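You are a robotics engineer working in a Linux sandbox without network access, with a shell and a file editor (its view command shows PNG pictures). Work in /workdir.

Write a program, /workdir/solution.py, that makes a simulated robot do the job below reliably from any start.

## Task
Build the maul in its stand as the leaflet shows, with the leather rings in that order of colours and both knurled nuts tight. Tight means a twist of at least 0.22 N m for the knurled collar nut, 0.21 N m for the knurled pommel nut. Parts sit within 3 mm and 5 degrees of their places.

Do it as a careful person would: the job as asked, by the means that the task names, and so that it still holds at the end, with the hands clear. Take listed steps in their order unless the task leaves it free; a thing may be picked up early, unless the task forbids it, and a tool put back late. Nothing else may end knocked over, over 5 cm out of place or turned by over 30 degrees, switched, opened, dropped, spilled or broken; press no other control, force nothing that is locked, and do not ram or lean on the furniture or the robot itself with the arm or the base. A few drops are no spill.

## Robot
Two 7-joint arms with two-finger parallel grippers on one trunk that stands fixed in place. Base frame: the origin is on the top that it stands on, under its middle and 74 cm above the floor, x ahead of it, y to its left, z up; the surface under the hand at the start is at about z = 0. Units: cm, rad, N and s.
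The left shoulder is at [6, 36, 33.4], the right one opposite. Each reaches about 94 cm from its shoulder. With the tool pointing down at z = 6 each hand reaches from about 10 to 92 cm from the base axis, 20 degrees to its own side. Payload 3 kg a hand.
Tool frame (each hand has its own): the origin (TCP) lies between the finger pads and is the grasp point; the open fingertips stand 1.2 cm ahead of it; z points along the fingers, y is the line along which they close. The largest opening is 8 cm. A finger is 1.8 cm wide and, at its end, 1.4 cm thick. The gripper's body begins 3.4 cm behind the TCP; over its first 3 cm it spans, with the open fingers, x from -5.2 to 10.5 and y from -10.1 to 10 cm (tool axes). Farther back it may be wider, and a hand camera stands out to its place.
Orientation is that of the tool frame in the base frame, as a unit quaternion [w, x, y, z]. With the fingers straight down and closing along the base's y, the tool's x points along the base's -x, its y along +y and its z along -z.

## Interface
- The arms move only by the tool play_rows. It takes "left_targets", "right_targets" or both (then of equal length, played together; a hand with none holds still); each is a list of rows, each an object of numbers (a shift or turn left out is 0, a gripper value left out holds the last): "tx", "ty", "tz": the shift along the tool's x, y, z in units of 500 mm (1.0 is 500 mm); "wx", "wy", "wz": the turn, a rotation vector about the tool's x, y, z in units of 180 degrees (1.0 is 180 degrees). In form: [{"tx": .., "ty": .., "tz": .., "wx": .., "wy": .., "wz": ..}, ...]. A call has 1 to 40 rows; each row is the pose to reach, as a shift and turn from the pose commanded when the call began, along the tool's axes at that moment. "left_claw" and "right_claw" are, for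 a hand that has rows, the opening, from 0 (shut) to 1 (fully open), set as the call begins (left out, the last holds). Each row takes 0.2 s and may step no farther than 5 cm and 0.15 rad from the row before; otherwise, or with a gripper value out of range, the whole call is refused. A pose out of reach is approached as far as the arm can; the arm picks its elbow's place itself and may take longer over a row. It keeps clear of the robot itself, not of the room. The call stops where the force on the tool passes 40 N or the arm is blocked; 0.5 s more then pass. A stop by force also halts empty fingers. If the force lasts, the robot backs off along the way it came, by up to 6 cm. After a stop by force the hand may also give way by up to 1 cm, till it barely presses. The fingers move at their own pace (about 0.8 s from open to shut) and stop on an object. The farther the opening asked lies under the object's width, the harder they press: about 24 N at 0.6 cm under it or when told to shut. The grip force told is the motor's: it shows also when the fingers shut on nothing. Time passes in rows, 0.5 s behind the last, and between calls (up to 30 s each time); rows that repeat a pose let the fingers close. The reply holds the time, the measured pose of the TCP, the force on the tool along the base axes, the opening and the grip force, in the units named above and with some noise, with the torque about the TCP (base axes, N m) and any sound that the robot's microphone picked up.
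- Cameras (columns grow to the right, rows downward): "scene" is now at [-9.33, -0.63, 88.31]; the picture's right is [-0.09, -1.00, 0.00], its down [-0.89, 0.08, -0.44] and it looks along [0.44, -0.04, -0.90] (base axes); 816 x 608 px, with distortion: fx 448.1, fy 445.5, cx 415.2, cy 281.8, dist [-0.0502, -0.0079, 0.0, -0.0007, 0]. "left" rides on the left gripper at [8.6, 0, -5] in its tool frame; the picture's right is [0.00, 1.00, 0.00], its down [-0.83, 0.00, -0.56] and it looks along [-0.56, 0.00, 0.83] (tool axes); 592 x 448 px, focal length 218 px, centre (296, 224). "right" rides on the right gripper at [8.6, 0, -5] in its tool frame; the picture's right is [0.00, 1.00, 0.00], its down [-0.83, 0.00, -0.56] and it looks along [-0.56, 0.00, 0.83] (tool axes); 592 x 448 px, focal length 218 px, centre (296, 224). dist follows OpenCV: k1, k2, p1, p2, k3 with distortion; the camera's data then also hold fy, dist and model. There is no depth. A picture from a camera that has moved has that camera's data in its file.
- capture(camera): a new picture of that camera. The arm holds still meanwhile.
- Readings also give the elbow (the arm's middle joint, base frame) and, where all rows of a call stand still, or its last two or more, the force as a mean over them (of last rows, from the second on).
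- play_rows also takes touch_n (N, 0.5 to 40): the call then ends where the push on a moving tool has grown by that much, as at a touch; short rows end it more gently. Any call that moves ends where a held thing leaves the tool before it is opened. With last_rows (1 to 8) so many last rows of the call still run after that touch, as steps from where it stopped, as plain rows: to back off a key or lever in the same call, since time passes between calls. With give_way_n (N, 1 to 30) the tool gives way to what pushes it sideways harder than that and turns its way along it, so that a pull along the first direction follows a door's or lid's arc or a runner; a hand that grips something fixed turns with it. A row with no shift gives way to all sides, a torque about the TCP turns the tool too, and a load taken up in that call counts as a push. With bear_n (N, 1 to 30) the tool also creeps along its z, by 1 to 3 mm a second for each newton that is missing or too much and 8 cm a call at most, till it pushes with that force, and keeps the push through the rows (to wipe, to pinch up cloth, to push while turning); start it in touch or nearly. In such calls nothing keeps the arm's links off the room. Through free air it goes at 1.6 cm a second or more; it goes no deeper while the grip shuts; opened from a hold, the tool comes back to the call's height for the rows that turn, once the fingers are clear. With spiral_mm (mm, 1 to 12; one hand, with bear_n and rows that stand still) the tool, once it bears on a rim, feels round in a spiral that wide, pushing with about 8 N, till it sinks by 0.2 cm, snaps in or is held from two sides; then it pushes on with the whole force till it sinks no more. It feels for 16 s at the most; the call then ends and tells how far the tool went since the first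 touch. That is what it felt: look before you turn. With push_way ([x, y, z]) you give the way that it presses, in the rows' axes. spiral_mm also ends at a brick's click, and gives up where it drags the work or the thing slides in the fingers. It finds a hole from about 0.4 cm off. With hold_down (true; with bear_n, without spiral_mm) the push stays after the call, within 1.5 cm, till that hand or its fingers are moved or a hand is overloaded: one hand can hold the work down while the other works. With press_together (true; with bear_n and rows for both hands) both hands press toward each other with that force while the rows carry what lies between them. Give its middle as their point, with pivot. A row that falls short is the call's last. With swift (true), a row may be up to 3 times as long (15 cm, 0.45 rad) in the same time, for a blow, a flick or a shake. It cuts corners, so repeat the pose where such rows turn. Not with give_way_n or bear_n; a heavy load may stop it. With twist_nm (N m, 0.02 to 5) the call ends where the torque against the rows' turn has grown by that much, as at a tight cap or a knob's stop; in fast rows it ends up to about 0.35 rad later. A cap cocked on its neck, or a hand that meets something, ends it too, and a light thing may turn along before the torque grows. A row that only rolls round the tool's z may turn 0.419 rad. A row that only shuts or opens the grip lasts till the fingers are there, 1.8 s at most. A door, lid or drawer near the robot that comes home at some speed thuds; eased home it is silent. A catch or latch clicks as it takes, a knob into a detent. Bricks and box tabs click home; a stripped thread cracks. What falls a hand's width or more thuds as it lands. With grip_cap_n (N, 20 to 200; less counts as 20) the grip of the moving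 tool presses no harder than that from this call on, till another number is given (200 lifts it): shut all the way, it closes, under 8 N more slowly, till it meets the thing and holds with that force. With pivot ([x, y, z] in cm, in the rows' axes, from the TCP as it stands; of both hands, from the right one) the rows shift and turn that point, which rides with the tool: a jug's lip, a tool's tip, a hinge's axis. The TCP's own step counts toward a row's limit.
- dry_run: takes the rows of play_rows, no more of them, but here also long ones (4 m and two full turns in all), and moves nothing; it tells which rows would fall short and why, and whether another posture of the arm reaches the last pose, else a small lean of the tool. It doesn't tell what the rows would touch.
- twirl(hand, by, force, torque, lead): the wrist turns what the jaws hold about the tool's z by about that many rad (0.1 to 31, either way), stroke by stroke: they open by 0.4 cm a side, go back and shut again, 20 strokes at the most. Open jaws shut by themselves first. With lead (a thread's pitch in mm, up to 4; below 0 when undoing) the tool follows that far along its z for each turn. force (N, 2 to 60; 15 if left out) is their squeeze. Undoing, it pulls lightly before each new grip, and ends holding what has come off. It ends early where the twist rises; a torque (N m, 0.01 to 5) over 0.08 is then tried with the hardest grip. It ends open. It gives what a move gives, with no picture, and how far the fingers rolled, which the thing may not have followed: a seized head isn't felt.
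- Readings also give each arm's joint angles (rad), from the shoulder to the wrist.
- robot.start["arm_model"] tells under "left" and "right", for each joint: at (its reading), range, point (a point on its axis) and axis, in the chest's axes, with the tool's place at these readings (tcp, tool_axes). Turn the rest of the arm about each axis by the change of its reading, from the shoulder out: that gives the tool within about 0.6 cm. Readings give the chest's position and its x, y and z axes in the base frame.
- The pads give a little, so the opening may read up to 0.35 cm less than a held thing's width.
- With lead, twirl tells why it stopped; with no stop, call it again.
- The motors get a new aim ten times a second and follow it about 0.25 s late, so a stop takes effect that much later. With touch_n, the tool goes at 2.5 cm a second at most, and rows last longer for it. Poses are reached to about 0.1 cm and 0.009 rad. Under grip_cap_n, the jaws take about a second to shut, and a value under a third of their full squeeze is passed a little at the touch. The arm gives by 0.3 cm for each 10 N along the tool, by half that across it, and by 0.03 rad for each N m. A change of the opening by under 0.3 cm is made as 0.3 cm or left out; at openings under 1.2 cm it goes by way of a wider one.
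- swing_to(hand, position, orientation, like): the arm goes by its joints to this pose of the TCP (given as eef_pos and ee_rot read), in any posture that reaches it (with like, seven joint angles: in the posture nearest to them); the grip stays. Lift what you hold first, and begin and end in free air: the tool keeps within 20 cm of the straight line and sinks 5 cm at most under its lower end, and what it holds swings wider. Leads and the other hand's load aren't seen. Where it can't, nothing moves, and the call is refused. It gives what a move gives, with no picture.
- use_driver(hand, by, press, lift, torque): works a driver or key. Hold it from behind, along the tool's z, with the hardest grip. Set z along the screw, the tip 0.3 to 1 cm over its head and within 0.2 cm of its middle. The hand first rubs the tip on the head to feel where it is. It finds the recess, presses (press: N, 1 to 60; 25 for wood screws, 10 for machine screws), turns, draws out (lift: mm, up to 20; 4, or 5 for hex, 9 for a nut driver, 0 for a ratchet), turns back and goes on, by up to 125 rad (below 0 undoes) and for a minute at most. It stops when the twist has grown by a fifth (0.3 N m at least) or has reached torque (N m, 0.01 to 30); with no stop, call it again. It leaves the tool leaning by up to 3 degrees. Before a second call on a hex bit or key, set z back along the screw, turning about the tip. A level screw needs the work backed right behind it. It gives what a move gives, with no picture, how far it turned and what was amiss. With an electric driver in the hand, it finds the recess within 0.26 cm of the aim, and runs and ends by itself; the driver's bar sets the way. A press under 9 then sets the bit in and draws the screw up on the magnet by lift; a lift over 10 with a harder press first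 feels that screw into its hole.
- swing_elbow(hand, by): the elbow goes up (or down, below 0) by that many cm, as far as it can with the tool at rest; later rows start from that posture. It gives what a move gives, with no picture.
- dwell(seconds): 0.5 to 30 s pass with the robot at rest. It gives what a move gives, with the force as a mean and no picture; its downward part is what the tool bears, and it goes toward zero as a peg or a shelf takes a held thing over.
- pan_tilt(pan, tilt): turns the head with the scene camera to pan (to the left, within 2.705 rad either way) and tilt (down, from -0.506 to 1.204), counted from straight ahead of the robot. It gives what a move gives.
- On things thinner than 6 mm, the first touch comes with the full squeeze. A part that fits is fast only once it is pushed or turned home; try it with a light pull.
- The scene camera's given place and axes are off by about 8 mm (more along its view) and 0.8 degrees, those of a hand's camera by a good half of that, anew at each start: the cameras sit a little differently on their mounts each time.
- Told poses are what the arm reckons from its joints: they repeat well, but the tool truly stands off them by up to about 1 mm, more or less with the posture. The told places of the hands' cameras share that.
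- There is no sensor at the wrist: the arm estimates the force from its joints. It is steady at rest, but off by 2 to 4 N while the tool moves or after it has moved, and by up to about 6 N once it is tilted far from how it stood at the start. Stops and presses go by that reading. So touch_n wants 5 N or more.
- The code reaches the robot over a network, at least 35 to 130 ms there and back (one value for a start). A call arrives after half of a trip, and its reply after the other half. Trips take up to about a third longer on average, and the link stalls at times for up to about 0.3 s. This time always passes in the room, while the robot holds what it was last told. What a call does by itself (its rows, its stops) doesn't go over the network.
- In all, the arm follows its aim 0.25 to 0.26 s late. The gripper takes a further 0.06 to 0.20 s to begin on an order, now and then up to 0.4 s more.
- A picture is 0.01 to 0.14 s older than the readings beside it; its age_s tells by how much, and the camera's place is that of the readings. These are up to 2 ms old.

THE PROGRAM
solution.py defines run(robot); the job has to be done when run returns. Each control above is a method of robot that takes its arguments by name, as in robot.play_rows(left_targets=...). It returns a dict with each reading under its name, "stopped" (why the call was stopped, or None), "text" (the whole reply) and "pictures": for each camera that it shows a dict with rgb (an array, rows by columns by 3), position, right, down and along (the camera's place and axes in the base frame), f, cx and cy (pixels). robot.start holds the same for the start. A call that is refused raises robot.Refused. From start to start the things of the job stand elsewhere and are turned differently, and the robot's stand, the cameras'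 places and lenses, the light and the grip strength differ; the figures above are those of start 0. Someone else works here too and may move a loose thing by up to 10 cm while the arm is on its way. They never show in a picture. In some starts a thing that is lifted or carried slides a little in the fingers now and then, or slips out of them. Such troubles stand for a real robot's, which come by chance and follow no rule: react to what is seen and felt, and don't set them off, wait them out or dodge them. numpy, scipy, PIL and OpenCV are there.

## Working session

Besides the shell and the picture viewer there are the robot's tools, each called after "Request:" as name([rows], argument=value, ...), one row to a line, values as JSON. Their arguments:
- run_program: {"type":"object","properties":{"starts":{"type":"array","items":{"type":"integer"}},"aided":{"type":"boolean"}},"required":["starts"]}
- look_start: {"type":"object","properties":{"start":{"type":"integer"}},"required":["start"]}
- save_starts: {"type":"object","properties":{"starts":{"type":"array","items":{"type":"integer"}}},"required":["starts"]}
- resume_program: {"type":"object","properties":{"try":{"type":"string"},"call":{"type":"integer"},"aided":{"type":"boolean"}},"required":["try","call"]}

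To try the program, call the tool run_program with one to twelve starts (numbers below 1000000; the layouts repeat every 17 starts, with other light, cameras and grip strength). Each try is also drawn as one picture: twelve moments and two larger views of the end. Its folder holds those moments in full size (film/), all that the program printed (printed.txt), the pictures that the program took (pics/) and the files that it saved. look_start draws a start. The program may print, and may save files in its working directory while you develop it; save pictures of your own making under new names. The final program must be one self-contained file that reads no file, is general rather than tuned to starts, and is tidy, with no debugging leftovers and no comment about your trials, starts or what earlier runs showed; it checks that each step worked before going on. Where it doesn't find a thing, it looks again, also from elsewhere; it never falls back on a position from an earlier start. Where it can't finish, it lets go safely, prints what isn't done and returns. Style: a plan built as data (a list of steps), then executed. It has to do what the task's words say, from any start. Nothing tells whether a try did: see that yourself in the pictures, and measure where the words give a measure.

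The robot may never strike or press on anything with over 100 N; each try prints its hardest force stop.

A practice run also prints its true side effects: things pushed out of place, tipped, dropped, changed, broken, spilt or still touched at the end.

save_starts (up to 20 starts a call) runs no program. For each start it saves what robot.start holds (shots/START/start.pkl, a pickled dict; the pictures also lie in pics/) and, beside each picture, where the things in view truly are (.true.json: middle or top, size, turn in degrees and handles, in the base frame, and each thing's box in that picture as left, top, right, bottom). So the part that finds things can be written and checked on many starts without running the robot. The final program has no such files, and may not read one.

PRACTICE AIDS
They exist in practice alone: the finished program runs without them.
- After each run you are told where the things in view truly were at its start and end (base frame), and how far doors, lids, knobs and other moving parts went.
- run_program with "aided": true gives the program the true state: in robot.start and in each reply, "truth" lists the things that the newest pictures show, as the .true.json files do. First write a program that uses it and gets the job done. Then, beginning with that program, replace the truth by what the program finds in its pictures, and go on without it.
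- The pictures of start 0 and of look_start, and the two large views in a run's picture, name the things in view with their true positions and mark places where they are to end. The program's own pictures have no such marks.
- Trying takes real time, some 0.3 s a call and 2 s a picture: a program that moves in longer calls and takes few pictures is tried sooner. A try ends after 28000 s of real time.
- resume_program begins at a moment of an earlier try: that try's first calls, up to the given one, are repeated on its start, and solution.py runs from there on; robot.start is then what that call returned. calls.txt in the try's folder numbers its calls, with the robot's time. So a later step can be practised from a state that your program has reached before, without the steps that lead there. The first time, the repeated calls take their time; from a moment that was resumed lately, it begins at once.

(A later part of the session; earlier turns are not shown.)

```bash
cd /workdir && wc -l src/*.py && cat probe2.py && cat res.sh mk.sh
```

```text
  106 src/0_head.py
   59 src/a_geom.py
  156 src/b_kin.py
  237 src/c_arm.py
  415 src/d_see.py
  268 src/e_job.py
  328 src/f_job.py
    7 src/g_run.py
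 1576 total

def _probe(self, step):
    step=Step("x", COLLAR, 9.0, twist=0.22, pitch=0.175)
    part, lead = step.part, step.pitch / (2 * np.pi)
    def pose(arm, yaw, turn=0.0, out=0.0, rise=0.0):
        return at(arm.axis - out * heading(yaw), step.seat + 1.7 + rise - turn * lead), tool_axes(yaw - turn, 0.96)
    for span in (2.4, 1.6, 1.0):
        number = self.close_in_on_nut(step, lambda arm: [
            [pose(arm, yaw, 0, out, 3.5) for out in (9, 4.5, 0)]
            + [pose(arm, yaw, turn) for turn in np.linspace(0, span, 9)] for yaw in YAWS])
        if number is not None: break
    arm, yaw = self.arm, YAWS[number]
    out=arm.aim
    arm.reach(*pose(arm,yaw,rise=3.5)); arm.reach(*pose(arm,yaw),pace=1.5)
    _print(arm.name,span,arm.joints)
    def lag(): return round(float(rotvec(arm.aim[1]@arm.axes.T)[2])*-1000)
    def tr():
        arm.look(); return [t['yaw'] for t in _SPY.truth if 'collar' in t['name'] or 'maul core' in t['name']]
    for g,turn,n in ((0,.35,3),(0,.35,3),(1,.35,3),(1,.35,3),(0,.35,3),(1,.35,3),(0,.15,3),(1,.15,3),(1,.15,3),(0,.35,8),(1,.35,8),(1,.35,8)):
        arm.grip(0 if g else part.opening); m0=arm.moment[2]; gf=arm.readings[arm.name+'_grip_force']; w=arm.width
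        turns=np.linspace(0,turn,n+1)
        arm.follow([pose(arm,yaw,t) for t in turns[1:]]); m1=arm.moment[2]; l1=lag(); f=arm.force; M=arm.moment; w1=arm.width
        arm.follow([arm.aim]*3); m2=arm.moment[2]
        arm.grip(part.opening); m3=arm.moment[2]; l3=lag()
        arm.follow([pose(arm,yaw,t) for t in turns[::-1]])
        _print(g,turn,n,'grip',gf,w,w1,'M',m0,m1,m2,m3,'lag',l1,l3,f,tr())
    arm.reach(*pose(arm,yaw,rise=3.5)); arm.reach(*out)
Job.thread=_probe
#!/bin/sh
# res.sh RUN CALL [last step]: dev build that resumes from a saved state
cd /workdir; sh mk.sh devrun.py; echo "_RESUME=($2,'$(base64 -w0 runs/$1/state_$2.pkl)',${3:-None})" >> solution.py
#!/bin/sh
cd /workdir; cat src/0_head.py src/a_geom.py src/d_see.py src/b_kin.py src/c_arm.py src/e_job.py src/f_job.py src/g_run.py "$@" > solution.py
if [ $# -eq 0 ]; then sed -i '/# DEV$/d' solution.py; fi
```

```bash
cd /workdir && cat src/f_job.py
```

```text
# ---------------------------------------------------------------- the job

SEARCH = np.array([(0, 0), (0, 0), (1, 0), (-1, 0), (0, 1), (0, -1)])


class Job:
    """Carries out the steps of the plan and recovers from what goes wrong."""

    def __init__(self, robot):
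        self.bench = Bench(robot)
        self.arm = None      # the arm at work
        self.way_out = []    # poses that lead its hand back into free air
        self.gripped = None  # its load as it lay in the fingers when they had just shut
        self.offered = None  # the last step whose part got as far as the stand

    # Holding a part

    def holds(self, part):
        """Whether the fingers stand as far apart as the part is wide."""
        width = 2 * part.profile[-1 if part is CORE else 0][0]
        return -0.35 < self.arm.width - width < 0.2

    def check_hold(self):
        if not self.holds(self.gripped.part):
            raise Retry(f"the {self.gripped.part.name} has slipped out of the fingers")

    def inspect_hold(self, standing=False):
        """Look how the held part lies in the fingers now; gives the view."""
        arm, part = self.arm, self.gripped.part
        view = arm.look()
        self.check_hold()
        arm.load = self.gripped
        arm.hold(part, *find_held(view, part, *arm.load_pose, arm.pos, arm.axes, standing))
        return view

    def stand_upright(self, target, twist=0.0):
        """Bring the held part's foot to a target, with the part plumb and twisted about its axis."""
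        arm, (foot, axes) = self.arm, self.arm.load_pose
        turn = rot(twist * UP) @ righting(axes[:, 2])
        arm.reach(target + turn @ (arm.aim[0] - foot), turn @ arm.aim[1])

    def lower(self, target, lowest, force):
        """Bring the held part's foot to a target and sink it till it meets something; the height it reaches."""
        arm = self.arm
        arm.reach(target - arm.axes @ arm.load.foot)
        arm.line(arm.aim[0] + (lowest - target[2]) * UP, pace=0.4, touch_n=force)
        self.check_hold()
        return arm.load_pose[0][2]

    def let_go(self):
        self.arm.grip(self.arm.load.part.opening)
        self.arm.load = None

    def back_out(self):
        while self.way_out:
            self.arm.line(*self.way_out.pop())

    def pick(self, thing):
        """Take a loose part off the bench; true if it is held so that it can go onto the maul."""
        bench, part = self.bench, thing.part
        self.arm, path = arm, path = bench.approach(thing)
        for pose, half in ((path[0], 13), (path[2], 6)):
            arm.reach(*pose, opening=part.opening)
            self.way_out = [path[0]]
            expected, thing = thing.foot, bench.confirm(arm.look(), thing, half)
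            path = [(pos + thing.foot - expected, axes) for pos, axes in path]
            if not arm.can_follow(path[2:], part.opening, [thing]):
                raise Retry(f"the way to the {part.name} is not clear")
        arm.reach(*path[2])
        self.way_out = [path[0]]
        if not arm.line(*path[-1], pace=0.5, touch_n=7):
            raise Retry(f"the fingers met something on their way to the {part.name}")
        arm.grip(0)
        if not self.holds(part):
            arm.grip(part.opening)
            raise Retry(f"the fingers missed the {part.name}")
        bench.forget(thing)
        closing = arm.axes[:, 1]
        arm.hold(part, thing.foot - closing * (closing @ (thing.foot - arm.pos)), rot(thing.yaw * UP))
        self.gripped = arm.load
        self.inspect_hold(standing=True)
        self.gripped = arm.load
        self.back_out()
        self.check_hold()
        return arm.axes[2, 2] < -0.99 and arm in bench.builders

    def put_down(self):
        """Set the held part down on a free spot, from where it can be taken afresh."""
        arm, bench, part = self.arm, self.bench, self.gripped.part
        self.inspect_hold()
        upright = righting(arm.load_pose[1][:, 2]) @ arm.axes
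        for spot in bench.free_spots(part):
            paths = [[(at(spot, z) - axes @ arm.load.foot, axes) for z in (12, 6, 0.2)]
                     for axes in rot(YAWS[:, None] * UP) @ upright]
            if bench.take_up([(arm, paths, 0)], part.opening):
                break
        else:
            raise Retry(f"there is no place to put the {part.name} down")
        self.way_out = [arm.aim]
        self.inspect_hold()
        self.stand_upright(at(spot, 2))
        if self.lower(at(spot, 2), -0.9, 6) < -0.6:
            raise Retry(f"the {part.name} has not met the bench")
        thing = Sighting(part, at(arm.load_pose[0], 0), 1.0)
        self.let_go()
        bench.note(bench.loose + [thing])
        self.back_out()
        return thing

    def fetch(self, part):
        """Get a part into a hand that points straight down, by way of a handier spot if need be."""
        if not (self.pick(self.bench.locate(part)) or self.pick(self.put_down())):
            raise Retry(f"the {part.name} cannot be taken from straight above")

    def bring(self, step, heights, yaws):
        """Carry the held part over the stand, to the first of the given heights of its foot."""
        arm, part, self.offered = self.arm, step.part, step
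        paths = [[(at(arm.axis, z + part.grip), tool_axes(yaw)) for z in heights] for yaw in yaws]
        facing_leaflet = np.maximum(np.cos(yaws), 0)
        chosen = self.bench.take_up([(arm, paths, -facing_leaflet)], part.opening, [*MAUL, "stand"])
        if not chosen:
            raise Retry(f"the {arm.name} hand cannot bring the {part.name} over the stand")
        self.way_out = [paths[chosen[1]][0]]

    def release(self, step):
        self.let_go()
        self.bench.note_maul(step.top)
        self.way_out = [(at(self.arm.pos, 26.5), self.arm.aim[1])]
        self.back_out()
        if not sits_at(self.arm.look(), step.part, at(self.arm.axis, step.seat), self.bench.leaflet):
            raise Retry(f"the {step.part.name} is not seen in its place")

    def is_done(self, step):
        """Whether a part that was last held near the stand is in its place after all, as seen from two sides."""
        self.bench.note_maul(step.top)
        for side in (np.pi / 2, -np.pi / 2):
            paths = [[(at(self.bench.stand, 27.5), tool_axes(side + turn))] for turn in np.linspace(-1.2, 1.2, 9)]
            arm, _ = self.bench.take_up([(arm, paths, 0) for arm in self.bench.builders]) or (None, None)
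            if arm and sits_at(arm.look(), step.part, at(arm.axis, step.seat), self.bench.leaflet):
                return True
        self.offered = None
        return False

    def close_in_on_nut(self, step, paths_for):
        """Bring an open hand to the start of a way to work a nut; the way's number, or None."""
        chosen = self.bench.take_up([(arm, paths_for(arm), 0) for arm in self.bench.builders], step.part.opening, MAUL)
        if chosen:
            self.arm = chosen[0]
            self.arm.grip(step.part.opening)
            return chosen[1]
        return None

    def measure_gap(self, step):
        """How high a nut stands over its seat, as seen from the nearest pose on the way out."""
        self.arm.reach(*self.way_out[-1])
        height = find_gap(self.arm.look(), step.part, at(self.arm.axis, step.seat))
        if height is None:
            raise Retry(f"the {step.part.name} is not seen on the rod")
        return height

    def judge_nut(self, step, firm):
        if self.measure_gap(step) > 0.25:
            raise Retry(f"the {step.part.name} has not come down to its seat")
        if not firm:
            print(f"The {step.part.name} is wrung with the hardest grip, but a twist of {step.twist} N m was not felt.")
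        self.back_out()

    # The steps

    def look_around(self, step):
        self.bench.prepare()

    def make_room(self, step):
        """Move aside the parts that lie too close to the stand."""
        for _ in self.bench.wanted:
            thing = next(filter(self.bench.will_be_hemmed_in, self.bench.loose), None)
            if thing is None:
                return
            self.pick(thing)
            self.put_down()

    def insert(self, step):
        """Stand the core's hexagonal foot in the socket."""
        def askew(axes):
            return wrap(bearing(axes[:, 0]) - np.pi / 2, np.pi / 3)

        self.fetch(step.part)
        arm = self.arm
        self.bench.note_maul(0)
        self.bring(step, (11, 6, step.seat), np.arange(6) * np.pi / 3 - askew(tool_axes(0) @ arm.load.axes))
        socket = find_axis(self.inspect_hold(), stand_outline(), arm.axis)
        for nudge in 0.09 * SEARCH:
            above = at(socket[:2] + nudge, SOCKET_TOP + 0.9)
            self.stand_upright(above, -askew(arm.load_pose[1]))
            self.inspect_hold()
            if self.lower(above, step.seat - 0.3, 6) < step.seat + 0.35:
                return self.release(step)
            arm.reach(arm.aim[0] + 1.2 * UP)
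            self.inspect_hold()
        raise Retry("the core's foot does not enter the socket")

    def thread(self, step):
        """Pass a part over the tip of the rod, as far down as the hand can follow, and let it go."""
        part = step.part
        hover = ROD_TIP + 1.0 + (part.grip + 5) * part.radius / (8.6 - part.radius)
        lowest = max(step.seat - 0.2, ROD_TIP - 2.3 - part.grip)
        self.fetch(part)
        self.bring(step, (hover, ROD_TIP, lowest), YAWS)
        arm = self.arm
        for nudge in 0.15 * SEARCH:
            view, (foot, axes) = self.inspect_hold(), arm.load_pose
            if axes[2, 2] < np.cos(0.12) or gap(foot, arm.pos) > 0.6:
                raise Retry(f"the {part.name} has slid in the fingers")
            tip = find_axis(view, tip_outline(view.eye - arm.axis, ROD_TIP), arm.axis)
            if self.lower(at(tip[:2] + nudge, ROD_TIP + 0.6), lowest, 5) < max(ROD_TIP - 1, (ROD_TIP + step.seat) / 2):
                return self.release(step)
            arm.reach(*self.way_out[0])
        raise Retry(f"the {part.name} does not go over the rod")

    def tighten_from_the_side(self, step):
        """Run a nut with the rod through it down in long strokes, then wring it in short ones until it holds."""
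        part, lead, short = step.part, step.pitch / (2 * np.pi), 0.35

        def pose(arm, yaw, turn=0.0, out=0.0, rise=0.0):
            return at(arm.axis - out * heading(yaw), step.seat + 1.7 + rise - turn * lead), tool_axes(yaw - turn, 0.96)

        for span in (2.4, 1.6, 1.0):
            number = self.close_in_on_nut(step, lambda arm: [
                [pose(arm, yaw, 0, out, 3.5) for out in (9, 4.5, 0)]
                + [pose(arm, yaw, turn) for turn in np.linspace(0, span, 9)] for yaw in YAWS])
            if number is not None:
                break
        else:
            raise Retry(f"no hand can get at the {part.name} on the rod")
        arm, yaw = self.arm, YAWS[number]
        self.way_out = [arm.aim, pose(arm, yaw, rise=3.5)]

        def stroke(turn):
            """Grip, turn clockwise, open and come back; the twist that the nut held at the end of the turn."""
            arm.grip(0)
            gripped = self.holds(part)
            turns = np.linspace(0, turn, int(np.ceil(turn / 0.14)) + 1)
            if gripped:
                arm.follow([pose(arm, yaw, t) for t in [*turns[1:], turn]], twist_nm=0.9)
            loaded = arm.moment[2]
            arm.grip(part.opening)
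            if not gripped:
                raise Retry(f"the fingers missed the {part.name}")
            twist = loaded - arm.moment[2]
            print("stroke", round(turn, 2), "twist", round(twist, 2))  # DEV
            reached = wrap(yaw - bearing(arm.axes[:, 1]) + np.pi / 2 - turn / 2) + turn / 2
            arm.follow([pose(arm, yaw, t) for t in [*turns[turns < reached][::-1], 0.0]])
            return twist

        for _ in range(5):
            left = self.measure_gap(step) / lead
            arm.reach(*pose(arm, yaw), pace=1.5)
            strokes = int(np.ceil((left - 3) / span))
            if left < 5.5 or any(stroke((left - 3) / strokes) > step.twist + 0.1 for _ in range(strokes)):
                break
        wrung = (stroke(short) for _ in range(36))
        self.judge_nut(step, list(islice((twist for twist in wrung if twist > step.twist), 2)))

    def tighten_from_above(self, step):
        """Twirl a cap nut down its thread until the wrist has twice felt more than the twist asked for."""
        part, lead, firm = step.part, step.pitch / (2 * np.pi), 0
        number = self.close_in_on_nut(step, lambda arm: [
            [(at(arm.axis, step.seat + 5), tool_axes(yaw))]
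            + [(at(arm.axis, step.seat + part.grip), tool_axes(yaw - turn)) for turn in np.linspace(0, 2.4, 5)]
            for yaw in YAWS])
        if number is None:
            raise Retry(f"no hand can get at the {part.name} on the rod")
        arm = self.arm
        self.way_out = [arm.aim]
        for _ in range(9):
            height = max(self.measure_gap(step), 0)
            arm.reach(at(arm.axis, step.seat + height + part.grip), pace=1.5)
            try:
                reply = arm.send("twirl", hand=arm.name, by=min(height / lead + 3, 15), force=60,
                                 torque=step.twist + 0.06, lead=10 * step.pitch)
            finally:
                arm.aim = arm.pos, tool_axes(bearing(-arm.axes[:, 0]))
                self.way_out = [(at(arm.axis, step.seat + 5), arm.aim[1])]
            arm.grip(part.opening)
            firm += "twist" in (reply["stopped"] or "")
            if firm == 2:
                break
        self.judge_nut(step, firm)

    # Running the plan

    def recover(self):
        """Get back to free air with empty fingers."""
        self.back_out()
        if self.arm and self.arm.load:
            if self.holds(self.gripped.part):
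                self.put_down()
            else:
                self.arm.load = None
                self.bench.survey([])

    def carry_out(self, step):
        """Try a step until it has worked; false if it keeps failing."""
        for _ in range(8):
            try:
                self.recover()
                if self.offered is not step or not self.is_done(step):
                    getattr(self, step.action)(step)
            except Retry as trouble:
                print(f"{trouble}; trying again")
                continue
            if step.adds_part:
                self.bench.wanted.remove(step.part)
            return True
        return False

    def finish(self):
        """Put down whatever is still held and take both hands away."""
        for _ in range(3):
            try:
                self.recover()
                for arm in self.bench.arms:
                    self.bench.park(arm)
                return
            except Retry as trouble:
                print(f"{trouble}; trying again")
```

```bash
cd /workdir && cat src/0_head.py src/c_arm.py src/g_run.py devrun.py
```

```text
"""Builds the stacked leather maul in its stand. Lengths are in cm, angles in rad."""

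from dataclasses import dataclass
from itertools import dropwhile, islice

import cv2
import numpy as np
from scipy.ndimage import maximum_filter
from scipy.optimize import least_squares
from scipy.sparse.csgraph import dijkstra
from scipy.spatial.transform import Rotation

# ---------------------------------------------------------------- the parts and the plan


@dataclass(frozen=True)
class Part:
    name: str
    colour: tuple
    profile: tuple  # (radius, height) pairs from the foot upward
    hole: float     # radius of the hole that shows on top
    grip: float     # height of the grasp point over the foot

    @property
    def radius(self):
        return max(radius for radius, _ in self.profile)

    @property
    def height(self):
        return self.profile[-1][1]

    @property
    def opening(self):
        """An opening of the fingers that clears it."""
        return max(2 * self.radius + 1.4, 3.5)


@dataclass(frozen=True)
class Step:
    action: str
    part: Part = None
    seat: float = 0.0   # height at which the part's foot is to end
    twist: float = 0.0  # N m that count as tight
    pitch: float = 0.0

    @property
    def adds_part(self):
        return self.action in ("insert", "thread")

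    @property
    def top(self):
        """How high the stack on the rod reaches after it."""
        return self.seat + (1.0 if self.part is CORE else self.part.height)

    def __str__(self):
        return self.action.replace("_", " ") + (f" ({self.part.name})" if self.part else "")


def leather_ring(shade, *colour):
    return Part(shade + " leather ring", colour, ((1.6, 0), (1.6, 1.0)), 0.43, 1.35)


# A tone is lightness, red over green and green over blue, as log ratios to the bench's mat.
# A colour is a pair of tones: plain, and with the light glancing off it.
MAT = (0, 0, 0), (0.05, 0, 0)
PAPER = (0.8, 0.10, 0.09), (1.2, 0.10, 0.09)
BRASS = (0.25, 0.33, 0.98), (0.85, 0.22, 0.80)
WOOD_TONE = 0.38, 0.30, 0.45

CORE = Part("core", ((0.4, 0.08, 0.07), (1.05, 0.06, 0.05)),
            ((0.55, 1.0), (0.55, 8.6), (0.385, 8.6), (0.385, 20.4)), 0.0, 18.8)
WASHER = Part("brass washer", BRASS, ((2.4, 0), (2.4, 0.8)), 0.62, 1.35)
HEAD = Part("nylon head", ((0.75, 0.10, 0.10), (1.1, 0.08, 0.07)), ((2.6, 0), (2.6, 6.0)), 0.62, 5.2)
COLLAR = Part("collar nut", BRASS, ((1.88, 0), (1.88, 1.05), (1.65, 1.6)), 0.62, 1.35)
BLACK = leather_ring("black", (-0.66, 0.11, 0.09), (-0.25, 0.08, 0.04))
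CREAM = leather_ring("cream", (0.55, 0.17, 0.28), (0.72, 0.15, 0.22))
BROWN = leather_ring("brown", (-0.23, 0.55, 0.46), (0.08, 0.39, 0.22))
RED = leather_ring("red", (-0.32, 1.04, 0.13), (0.06, 0.66, 0.05))
BUTT = Part("butt plate", ((0.7, 0.08, 0.05), (1.05, 0.07, 0.03)), ((1.7, 0), (1.7, 0.8)), 0.43, 1.35)
POMMEL = Part("pommel nut", BRASS,
              ((1.4, 0), (1.4, 1.6), (1.35, 1.77), (1.21, 1.91), (1.01, 2.02), (0.3, 2.2)), 0.0, 1.5)

PLAN = [
    Step("look_around"),
    Step("make_room"),
    Step("insert", CORE, 1.2),
    Step("thread", WASHER, 2.2),
    Step("thread", HEAD, 3.0),
    Step("thread", COLLAR, 10.05),
    Step("tighten_from_the_side", COLLAR, 9.0, twist=0.22, pitch=0.175),
    Step("thread", BLACK, 10.6),
    Step("thread", CREAM, 11.6),
    Step("thread", BROWN, 12.6),
    Step("thread", BROWN, 13.6),
    Step("thread", RED, 14.6),
    Step("thread", BROWN, 15.6),
    Step("thread", BROWN, 16.6),
    Step("thread", CREAM, 17.6),
    Step("thread", BLACK, 18.6),
    Step("thread", BUTT, 19.6),
    Step("thread", POMMEL, 21.05),
    Step("tighten_from_above", POMMEL, 20.4, twist=0.21, pitch=0.125),
]

FOOT_ACROSS, SOCKET_ACROSS, SOCKET_TOP, ROD_TIP = 3.4, 3.48, 2.0, 21.6


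# ---------------------------------------------------------------- moving an arm


class Retry(Exception):
    """A step went wrong in a way that a fresh attempt may cure."""


@dataclass
class Load:
    """A part between the fingers, with its foot and its axes in the tool's axes."""

    part: Part
    foot: np.ndarray
    axes: np.ndarray

    @property
    def balls(self):
        heights = np.arange(min(self.part.height / 2, 1.5), self.part.height, 1.5)
        return [(*(self.foot + z * self.axes[:, 2]), max(self.part.radius, 2.0 * (z < 2))) for z in heights]


class Arm:
    """One arm: its readings, the pose last commanded, and motions that are checked before they run."""

    SELF_MARGIN = 2.5  # nearer than this to the robot's own body, the controller may refuse
    FINGER = [(0.4, 0.7, 0.5, 0.8), (-0.4, 0.7, 0.5, 0.8), (0, 1, -0.9, 1.2), (0, 1.7, -2.4, 1.4)]
    CAMERA = [(9.2, 0, -5.8, 2.0), (6.2, 0, -7.7, 1.6), (3.8, 0, -8.8, 1.6)]

    def __init__(self, robot, readings, name, room):
        self.robot, self.readings, self.name, self.room = robot, readings, name, room
        self.chain = Chain(readings["arm_model"][name], np.array(readings["chest position"]),
                           np.array(readings["chest axes"]))
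        self.balls = self.chain.body()
        self.rng = np.random.default_rng(0)
        self.aim = self.pos, self.axes
        self.other = None
        self.parking = None  # the posture in which it keeps out of the other arm's way
        self.visited = []    # postures that its swings have passed through
        self.load = None
        self.views = []      # its camera's views of the stand
        self.mount = np.zeros(6)
        self.axis = None     # where this arm reckons the middle of the stand to be

    @property
    def pos(self):
        return np.array(self.readings[self.name + "_eef_pos"], float)

    @property
    def axes(self):
        return Rotation.from_quat(np.roll(self.readings[self.name + "_ee_rot"], -1)).as_matrix()

    @property
    def joints(self):
        return np.array(self.readings[self.name + "_joint angles"], float)

    @property
    def width(self):
        return self.readings[self.name + "_width"]

    @property
    def force(self):
        return np.array(self.readings[self.name + "_force"], float)

    @property
    def moment(self):
        return np.array(self.readings[self.name + "_moment"], float)

    @property
    def is_parked(self):
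        return self.parking is not None and np.abs(self.joints - self.parking).max() < 0.3

    @property
    def load_pose(self):
        """The foot and the axes of the held part, in the base frame."""
        return self.pos + self.axes @ self.load.foot, self.axes @ self.load.axes

    def hold(self, part, foot, axes):
        self.load = Load(part, (foot - self.pos) @ self.axes, self.axes.T @ axes)

    def send(self, control, **arguments):
        try:
            reply = getattr(self.robot, control)(**arguments)
        except self.robot.Refused as refusal:
            raise Retry(f"{control} was refused: {refusal}") from None
        self.readings.update(reply)
        return reply

    def look(self):
        return View(self.send("capture", camera=self.name)["pictures"][self.name], self.mount)

    # Rows

    def rows(self, poses):
        pos, axes = self.aim
        keys = ("tx", "ty", "tz", "wx", "wy", "wz")
        return [dict(zip(keys, map(float, [*((p - pos) @ axes / 50), *(rotvec(axes.T @ a) / np.pi)])))
                for p, a in poses]

    def follow(self, poses, opening=None, **options):
        """Play the poses as rows; true if the last one was reached with no stop."""
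        if opening is not None:
            options[self.name + "_claw"] = float(np.clip(opening / 8, 0, 1))
        for first in range(0, len(poses), 40):
            batch = poses[first:first + 40]
            reply = self.send("play_rows", **{self.name + "_targets": self.rows(batch)}, **options)
            pos, axes = batch[-1]
            turned = np.linalg.norm(rotvec(axes.T @ self.axes)) < 0.02
            short = "out of reach" in reply["text"] or np.linalg.norm(pos - self.pos) > 0.8
            if reply["stopped"] or short or "bear_n" in options:
                self.aim = self.pos, axes if turned else self.axes
                return False
            self.aim = pos, axes
        return True

    def line(self, pos, axes=None, pace=4.0, **options):
        """Move straight to a pose, easing in and out, by at most pace cm a row."""
        start, start_axes = self.aim
        turn = rotvec(start_axes.T @ (start_axes if axes is None else axes))
        count = int(np.ceil(np.pi / 2 * max(np.linalg.norm(pos - start) / pace, np.linalg.norm(turn) / 0.13, 0.1)))
        shares = (1 - np.cos(np.pi * np.arange(1, count + 1) / count)) / 2
        return self.follow([(start + s * (pos - start), start_axes @ rot(s * turn)) for s in [*shares, 1.0]],
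                           **options)

    def reach(self, pos, axes=None, **options):
        if not self.line(pos, axes, **options):
            raise Retry(f"the {self.name} hand was held up on its way")

    def grip(self, opening, **options):
        self.follow([self.aim] * 2, opening, **options)

    # Clearance and planning

    def clearance(self, q, opening=None, ignore=(), other=None):
        """Gaps that the arm and its load keep from the room and from the robot itself, in each posture."""
        half = (self.width if opening is None else opening) / 2
        low = [(x, s * (half + y), z, r) for s in (-1, 1) for x, y, z, r in self.FINGER]
        low += self.load.balls if self.load else []
        balls = self.balls + self.chain.on_tool(self.CAMERA + low)
        link, number = np.array([ball[0] for ball in balls]), np.arange(len(balls))
        centres, radii = self.chain.place(balls, q)
        others = self.other.chain.place(self.other.balls, self.other.joints if other is None else other)
        moving, far, near = link >= 2, link >= 6, link <= 1
        high = moving & (number < len(balls) - len(low))
        return np.array([np.minimum(self.room.gaps(centres[:, moving], radii[moving], ignore),
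                                    (centres[:, high, 2] - radii[high]).min(1) + 1.0),
                         np.minimum(ball_gaps(centres[:, moving], radii[moving], *others),
                                    ball_gaps(centres[:, far], radii[far], centres[:, near], radii[near]))])

    def trace(self, q, pos, axes, opening, ignore):
        """Follow tool paths from postures as the controller would: end postures and the worst margins."""
        worst = np.inf
        for step in range(pos.shape[1]):
            q, miss, agility = self.chain.solve(q, pos[:, step], axes[:, step], 4)
            gaps = np.where(miss < 0.3, self.clearance(q, opening, ignore, self.other.parking), -50)
            worst = np.minimum(worst, [*gaps, self.chain.slack(q), agility])
        return q, worst

    def rank(self, paths, opening=None, ignore=(), bias=0.0, seeds=10):
        """Ways to run the given tool paths, best first, as (merit, path number, first posture)."""
        pos = np.array([[p for p, _ in path] for path in paths])
        axes = np.array([[a for _, a in path] for path in paths])
        number = np.repeat(np.arange(len(paths)), seeds)
        q = self.chain.seeds(pos[:, -1], seeds, self.rng)
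        q, miss, _ = self.chain.solve(q, pos[number, -1], axes[number, -1], 30)
        q, number = q[miss < 0.05], number[miss < 0.05]
        if not len(q):
            return []
        q, (room, body, slack, agility) = self.trace(q, pos[number, ::-1], axes[number, ::-1], opening, ignore)
        tightest = np.minimum(room, body - self.SELF_MARGIN)
        merit = (np.minimum(tightest, 1.5) + 0.4 * np.minimum(tightest, 4.0) + 4 * np.minimum(slack, 0.35)
                 + 2 * np.minimum(agility, 0.6) - 0.5 * np.abs(q[:, 4]) - 0.5 * np.abs(wrap(q[:, 2]))
                 - 0.1 * np.abs(q - self.joints).max(1) + (np.zeros(len(paths)) + bias)[number])
        good = np.flatnonzero((room > 0) & (body > 0.3) & (slack > 0.1) & (agility > 0.08))
        return [(merit[i], number[i], q[i]) for i in good[np.argsort(-merit[good])]]

    def can_follow(self, path, opening=None, ignore=()):
        """Whether the tool path can be run from the present posture."""
        _, (room, body, slack, _) = self.trace(self.joints[None], np.array([[p for p, _ in path]]),
                                               np.array([[a for _, a in path]]), opening, ignore)
        if min(room[0], body[0]) < -0.3 or slack[0] < 0.03:
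            return False
        return "every row is in reach" in self.send("dry_run", **{self.name + "_targets": self.rows(path)})["text"]

    def route(self, goal):
        """Postures leading to the goal, found among random ones that keep the hand high and its load upright."""
        ends = np.array([self.joints, goal])
        plumb = self.load.axes[:, 2] if self.load else -UP

        def lean(q):
            return np.arccos(np.clip(self.chain.tool(q)[1][:, 2] @ plumb, -1, 1))

        def allowed(q):
            from_ends = np.abs(q[:, None] - ends).max(2)
            wanted = np.minimum((at_ends + from_ends).min(2) - 0.4, [[2.5], [1.5 * self.SELF_MARGIN]])
            return (self.clearance(q) > wanted).all(0) & (lean(q) < steepest) & (self.chain.slack(q) > 0)

        def free(a, b):
            return allowed(np.linspace(a, b, int(np.abs(a - b).max() / 0.04) + 2)).all()

        at_ends = self.clearance(ends)[:, None]
        steepest = max(0.17 if self.load and self.load.part is CORE else 1.1, lean(ends).max() + 0.1)
        if free(*ends):
            return [goal]
        q = ends[0] + np.clip(self.rng.uniform(-0.25, 1.25, (800, 1)), 0, 1) * (ends[1] - ends[0])
        spread, shake = self.rng.uniform(0, 1, (len(q), 1)), self.rng.normal(0, 0.3, (2, *q.shape))
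        pos, axes = self.chain.tool(q + spread * shake[0])
        pos += spread * self.rng.uniform(-0.5, 0.5, spread.shape) * (pos - self.chain.shoulder)
        pos[:, 2] = self.rng.uniform(12, 48, len(q))
        q = self.chain.solve(q + spread * shake[1], pos, righting(axes @ plumb) @ axes, 10)[0]
        q = np.array([*q, *self.visited[-20:]])
        return find_way(np.concatenate([ends, q[allowed(q)]]), free)

    def swing(self, goal, pose=None):
        """Travel by the joints to a posture, in legs short enough to keep to the route; true if there is a way."""
        stops = [self.joints]
        for posture in self.route(goal):
            for legs in range(1, 8):
                way = self.chain.tool(np.linspace(stops[-1], posture, 2 * legs + 1))[0]
                bulge = way[1::2] - (way[:-1:2] + way[2::2]) / 2
                if np.linalg.norm(bulge, axis=1).max() < 9 and bulge[:, 2].min() > -3:
                    break
            stops += list(np.linspace(stops[-1], posture, legs + 1)[1:])
        self.visited += stops[:-1]
        for posture in stops[1:]:
            pos, axes = pose if pose is not None and posture is stops[-1] else self.chain.tool(posture)
            orientation = np.roll(Rotation.from_matrix(axes).as_quat(), 1)
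            try:
                reply = self.send("swing_to", hand=self.name, position=pos.tolist(),
                                  orientation=orientation.tolist(), like=posture.tolist())
            except Retry:
                return False
            if reply["stopped"] or np.linalg.norm(self.pos - pos) > 1.0:
                self.aim = self.pos, self.axes
                raise Retry(f"the {self.name} arm was stopped on its way")
            self.aim = pos, axes
        return len(stops) > 1


def run(robot):
    job = Job(robot)
    undone = list(dropwhile(job.carry_out, PLAN))
    job.finish()
    print("Not done: " + ", ".join(map(str, undone)) if undone else "The maul is built.")


# ---- dev hooks
import time as _t
np.set_printoptions(precision=2,suppress=True,linewidth=200)
_LOG=open('log.txt','w'); _print=print
def print(*a):
    _print(*a,file=_LOG,flush=True)
    if isinstance(a[0],str) and any(k in a[0] for k in ('trying again','Not done','built','!!','not felt')): _print(f'#{_SPY.n}',*a)
class Spy:
    def __init__(s,robot): s.r=robot; s.start=robot.start; s.Refused=robot.Refused; s.n=0; s.truth=[]; s.odd=None
    def __getattr__(s,k):
        def f(**a):
            t=getattr(s.r,k)(**a); s.n+=1
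            if k=='capture':
                s.truth=t.get('truth',[])
                odd=[(x['name'],x['centre'],x['tilt']) for x in s.truth if x.get('tilt',0)>15 and 'leaflet' not in x['name']]
                if odd and odd!=getattr(s,'odd',None): print(f'#{s.n} ODD',odd); s.odd=odd
            h=a.get('hand') or ('left' if 'left_targets' in a else 'right' if 'right_targets' in a else None)
            extra=[l[:170] for l in t['text'].split('\n') if not l.startswith(('left_','right_','clock','chest','head pan','left joints','right joints','taken')) and 'every row is in reach' not in l]
            if h and 'clock' in t and k!='dry_run' and extra:
                print(f"#{s.n} {t['clock']} {k[:5]} {h[0]}",t[h+'_eef_pos'],'F',t[h+'_force'],'w',t[h+'_width'],*extra)
            elif extra and k!='capture': print(f'#{s.n}',k,*extra)
            return t
        return f
def _true(part,near):
    T=[t for t in _SPY.truth if part.name in t['name'] and 'leaflet' not in t['name']]
    if not T: return ''
    t=min(T,key=lambda t:np.linalg.norm(np.array(t['centre'])-near)); return f"TRUE {t['centre']} yaw {t['yaw']} tilt {t['tilt']} z {t['foot_top_z']}"
def _wrap(name,show):
    f=globals()[name]
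    def g(*a,**k):
        r=f(*a,**k); print(f'#{_SPY.n}',name,*show(r,*a)); return r
    globals()[name]=g
_wrap('calibrate',lambda r,v,*a:(len(v),r[0][:3],(r[0][3:]*1000).round(1),r[1],round(r[2],2)))
_wrap('sharpen',lambda r,v,t:(t.part.name,t.foot,round(float(np.degrees(t.yaw)),1),round(float(t.score),2),_true(t.part,t.foot)))
_wrap('find_held',lambda r,v,p,f,A,tcp,tool,st:(p.name,'foot',r[0],'intool',(r[0]-tcp)@tool,'lean',np.degrees(r[1][:,2]@tool)[:2].round(1),'yaw',round(np.degrees(bearing(r[1][:,0])),1),_true(p,r[0])))
_wrap('sits_at',lambda r,v,p,f,lf:(p.name,f[2],r,_true(p,f)))
_wrap('find_axis',lambda r,v,o,ax:(r-ax,))
_wrap('find_gap',lambda r,v,p,f:(p.name,r if r is None else round(r,2),_true(p,f)))
import pickle,base64
_KEYS=('scene_mount','stand','leaflet','loose','mistaken','wanted')
_PN={p.name:p for p in [st.part for st in PLAN if st.part]}
def _dump(job,done):
    b=job.bench
    d=dict(done=done,scene_mount=b.scene_mount,stand=b.stand,leaflet=(b.leaflet.edge,b.leaflet.yaw),loose=[(t.part.name,t.foot,t.score,t.yaw) for t in b.loose],
      wanted=[p.name for p in b.wanted],posts={k:v for k,v in b.room.posts.items() if isinstance(k,str)},solids=b.room.solids,arms=[(a.mount,a.axis,a.parking) for a in b.arms],builders=[a.name for a in b.builders],top=b.stack_top,
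      model={k:b.arms[0].readings[k] for k in ('arm_model','chest position','chest axes')},readings={k:v for k,v in b.arms[0].readings.items() if k.startswith(('left_','right_'))})
    pickle.dump(d,open(f'state_{_SPY.n}.pkl','wb')); print(f'#{_SPY.n} STATE done',done)
_RESUME=None
_FAST=lambda s:False
_co=Job.carry_out; _done=[0]
def _carry_out(job,step):
    if _RESUME and not job.bench.builders: job.bench.prepare()
    ok=_co(job,step); _done[0]+=1
    if ok: _dump(job,_done[0])
    return ok
Job.carry_out=_carry_out
_run=run
def run(robot):
    global _SPY
    _SPY=Spy(robot); t=_t.process_time()
    if _RESUME:
        d=pickle.loads(base64.b64decode(_RESUME[1])); _SPY.n=_RESUME[0]; _SPY.start={**d['model'],**d['readings'],**robot.start}
        def prep(b):
            b.scene_mount,b.stand,b.leaflet,b.wanted=d['scene_mount'],d['stand'],Leaflet(*d['leaflet']),[_PN[n] for n in d['wanted']]
            b.room.posts,b.room.solids=d['posts'],d['solids']; b.note([Sighting(_PN[n],f,s,y) for n,f,s,y in d['loose']])
            b.stack_top=d.get('top',0); b.builders=[a for a in b.arms if a.name in d['builders']]
            for a,v in zip(b.arms,d['arms']): a.mount,a.axis,a.parking=v
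        Bench.prepare=prep; _done[0]=d['done']; PLAN[:]=PLAN[d['done']:_RESUME[2]]
    if _FAST(robot.start):
        PLAN[:]=[st if st.seat<10.5 else Step(st.action,st.part,st.seat+1.05) for st in PLAN if 'tighten' not in st.action and st.part not in (BUTT,POMMEL)]
    _run(_SPY)
    T=_SPY.capture(camera='scene').get('truth',[]); _print('cpu',round(_t.process_time()-t),'calls',_SPY.n)
```

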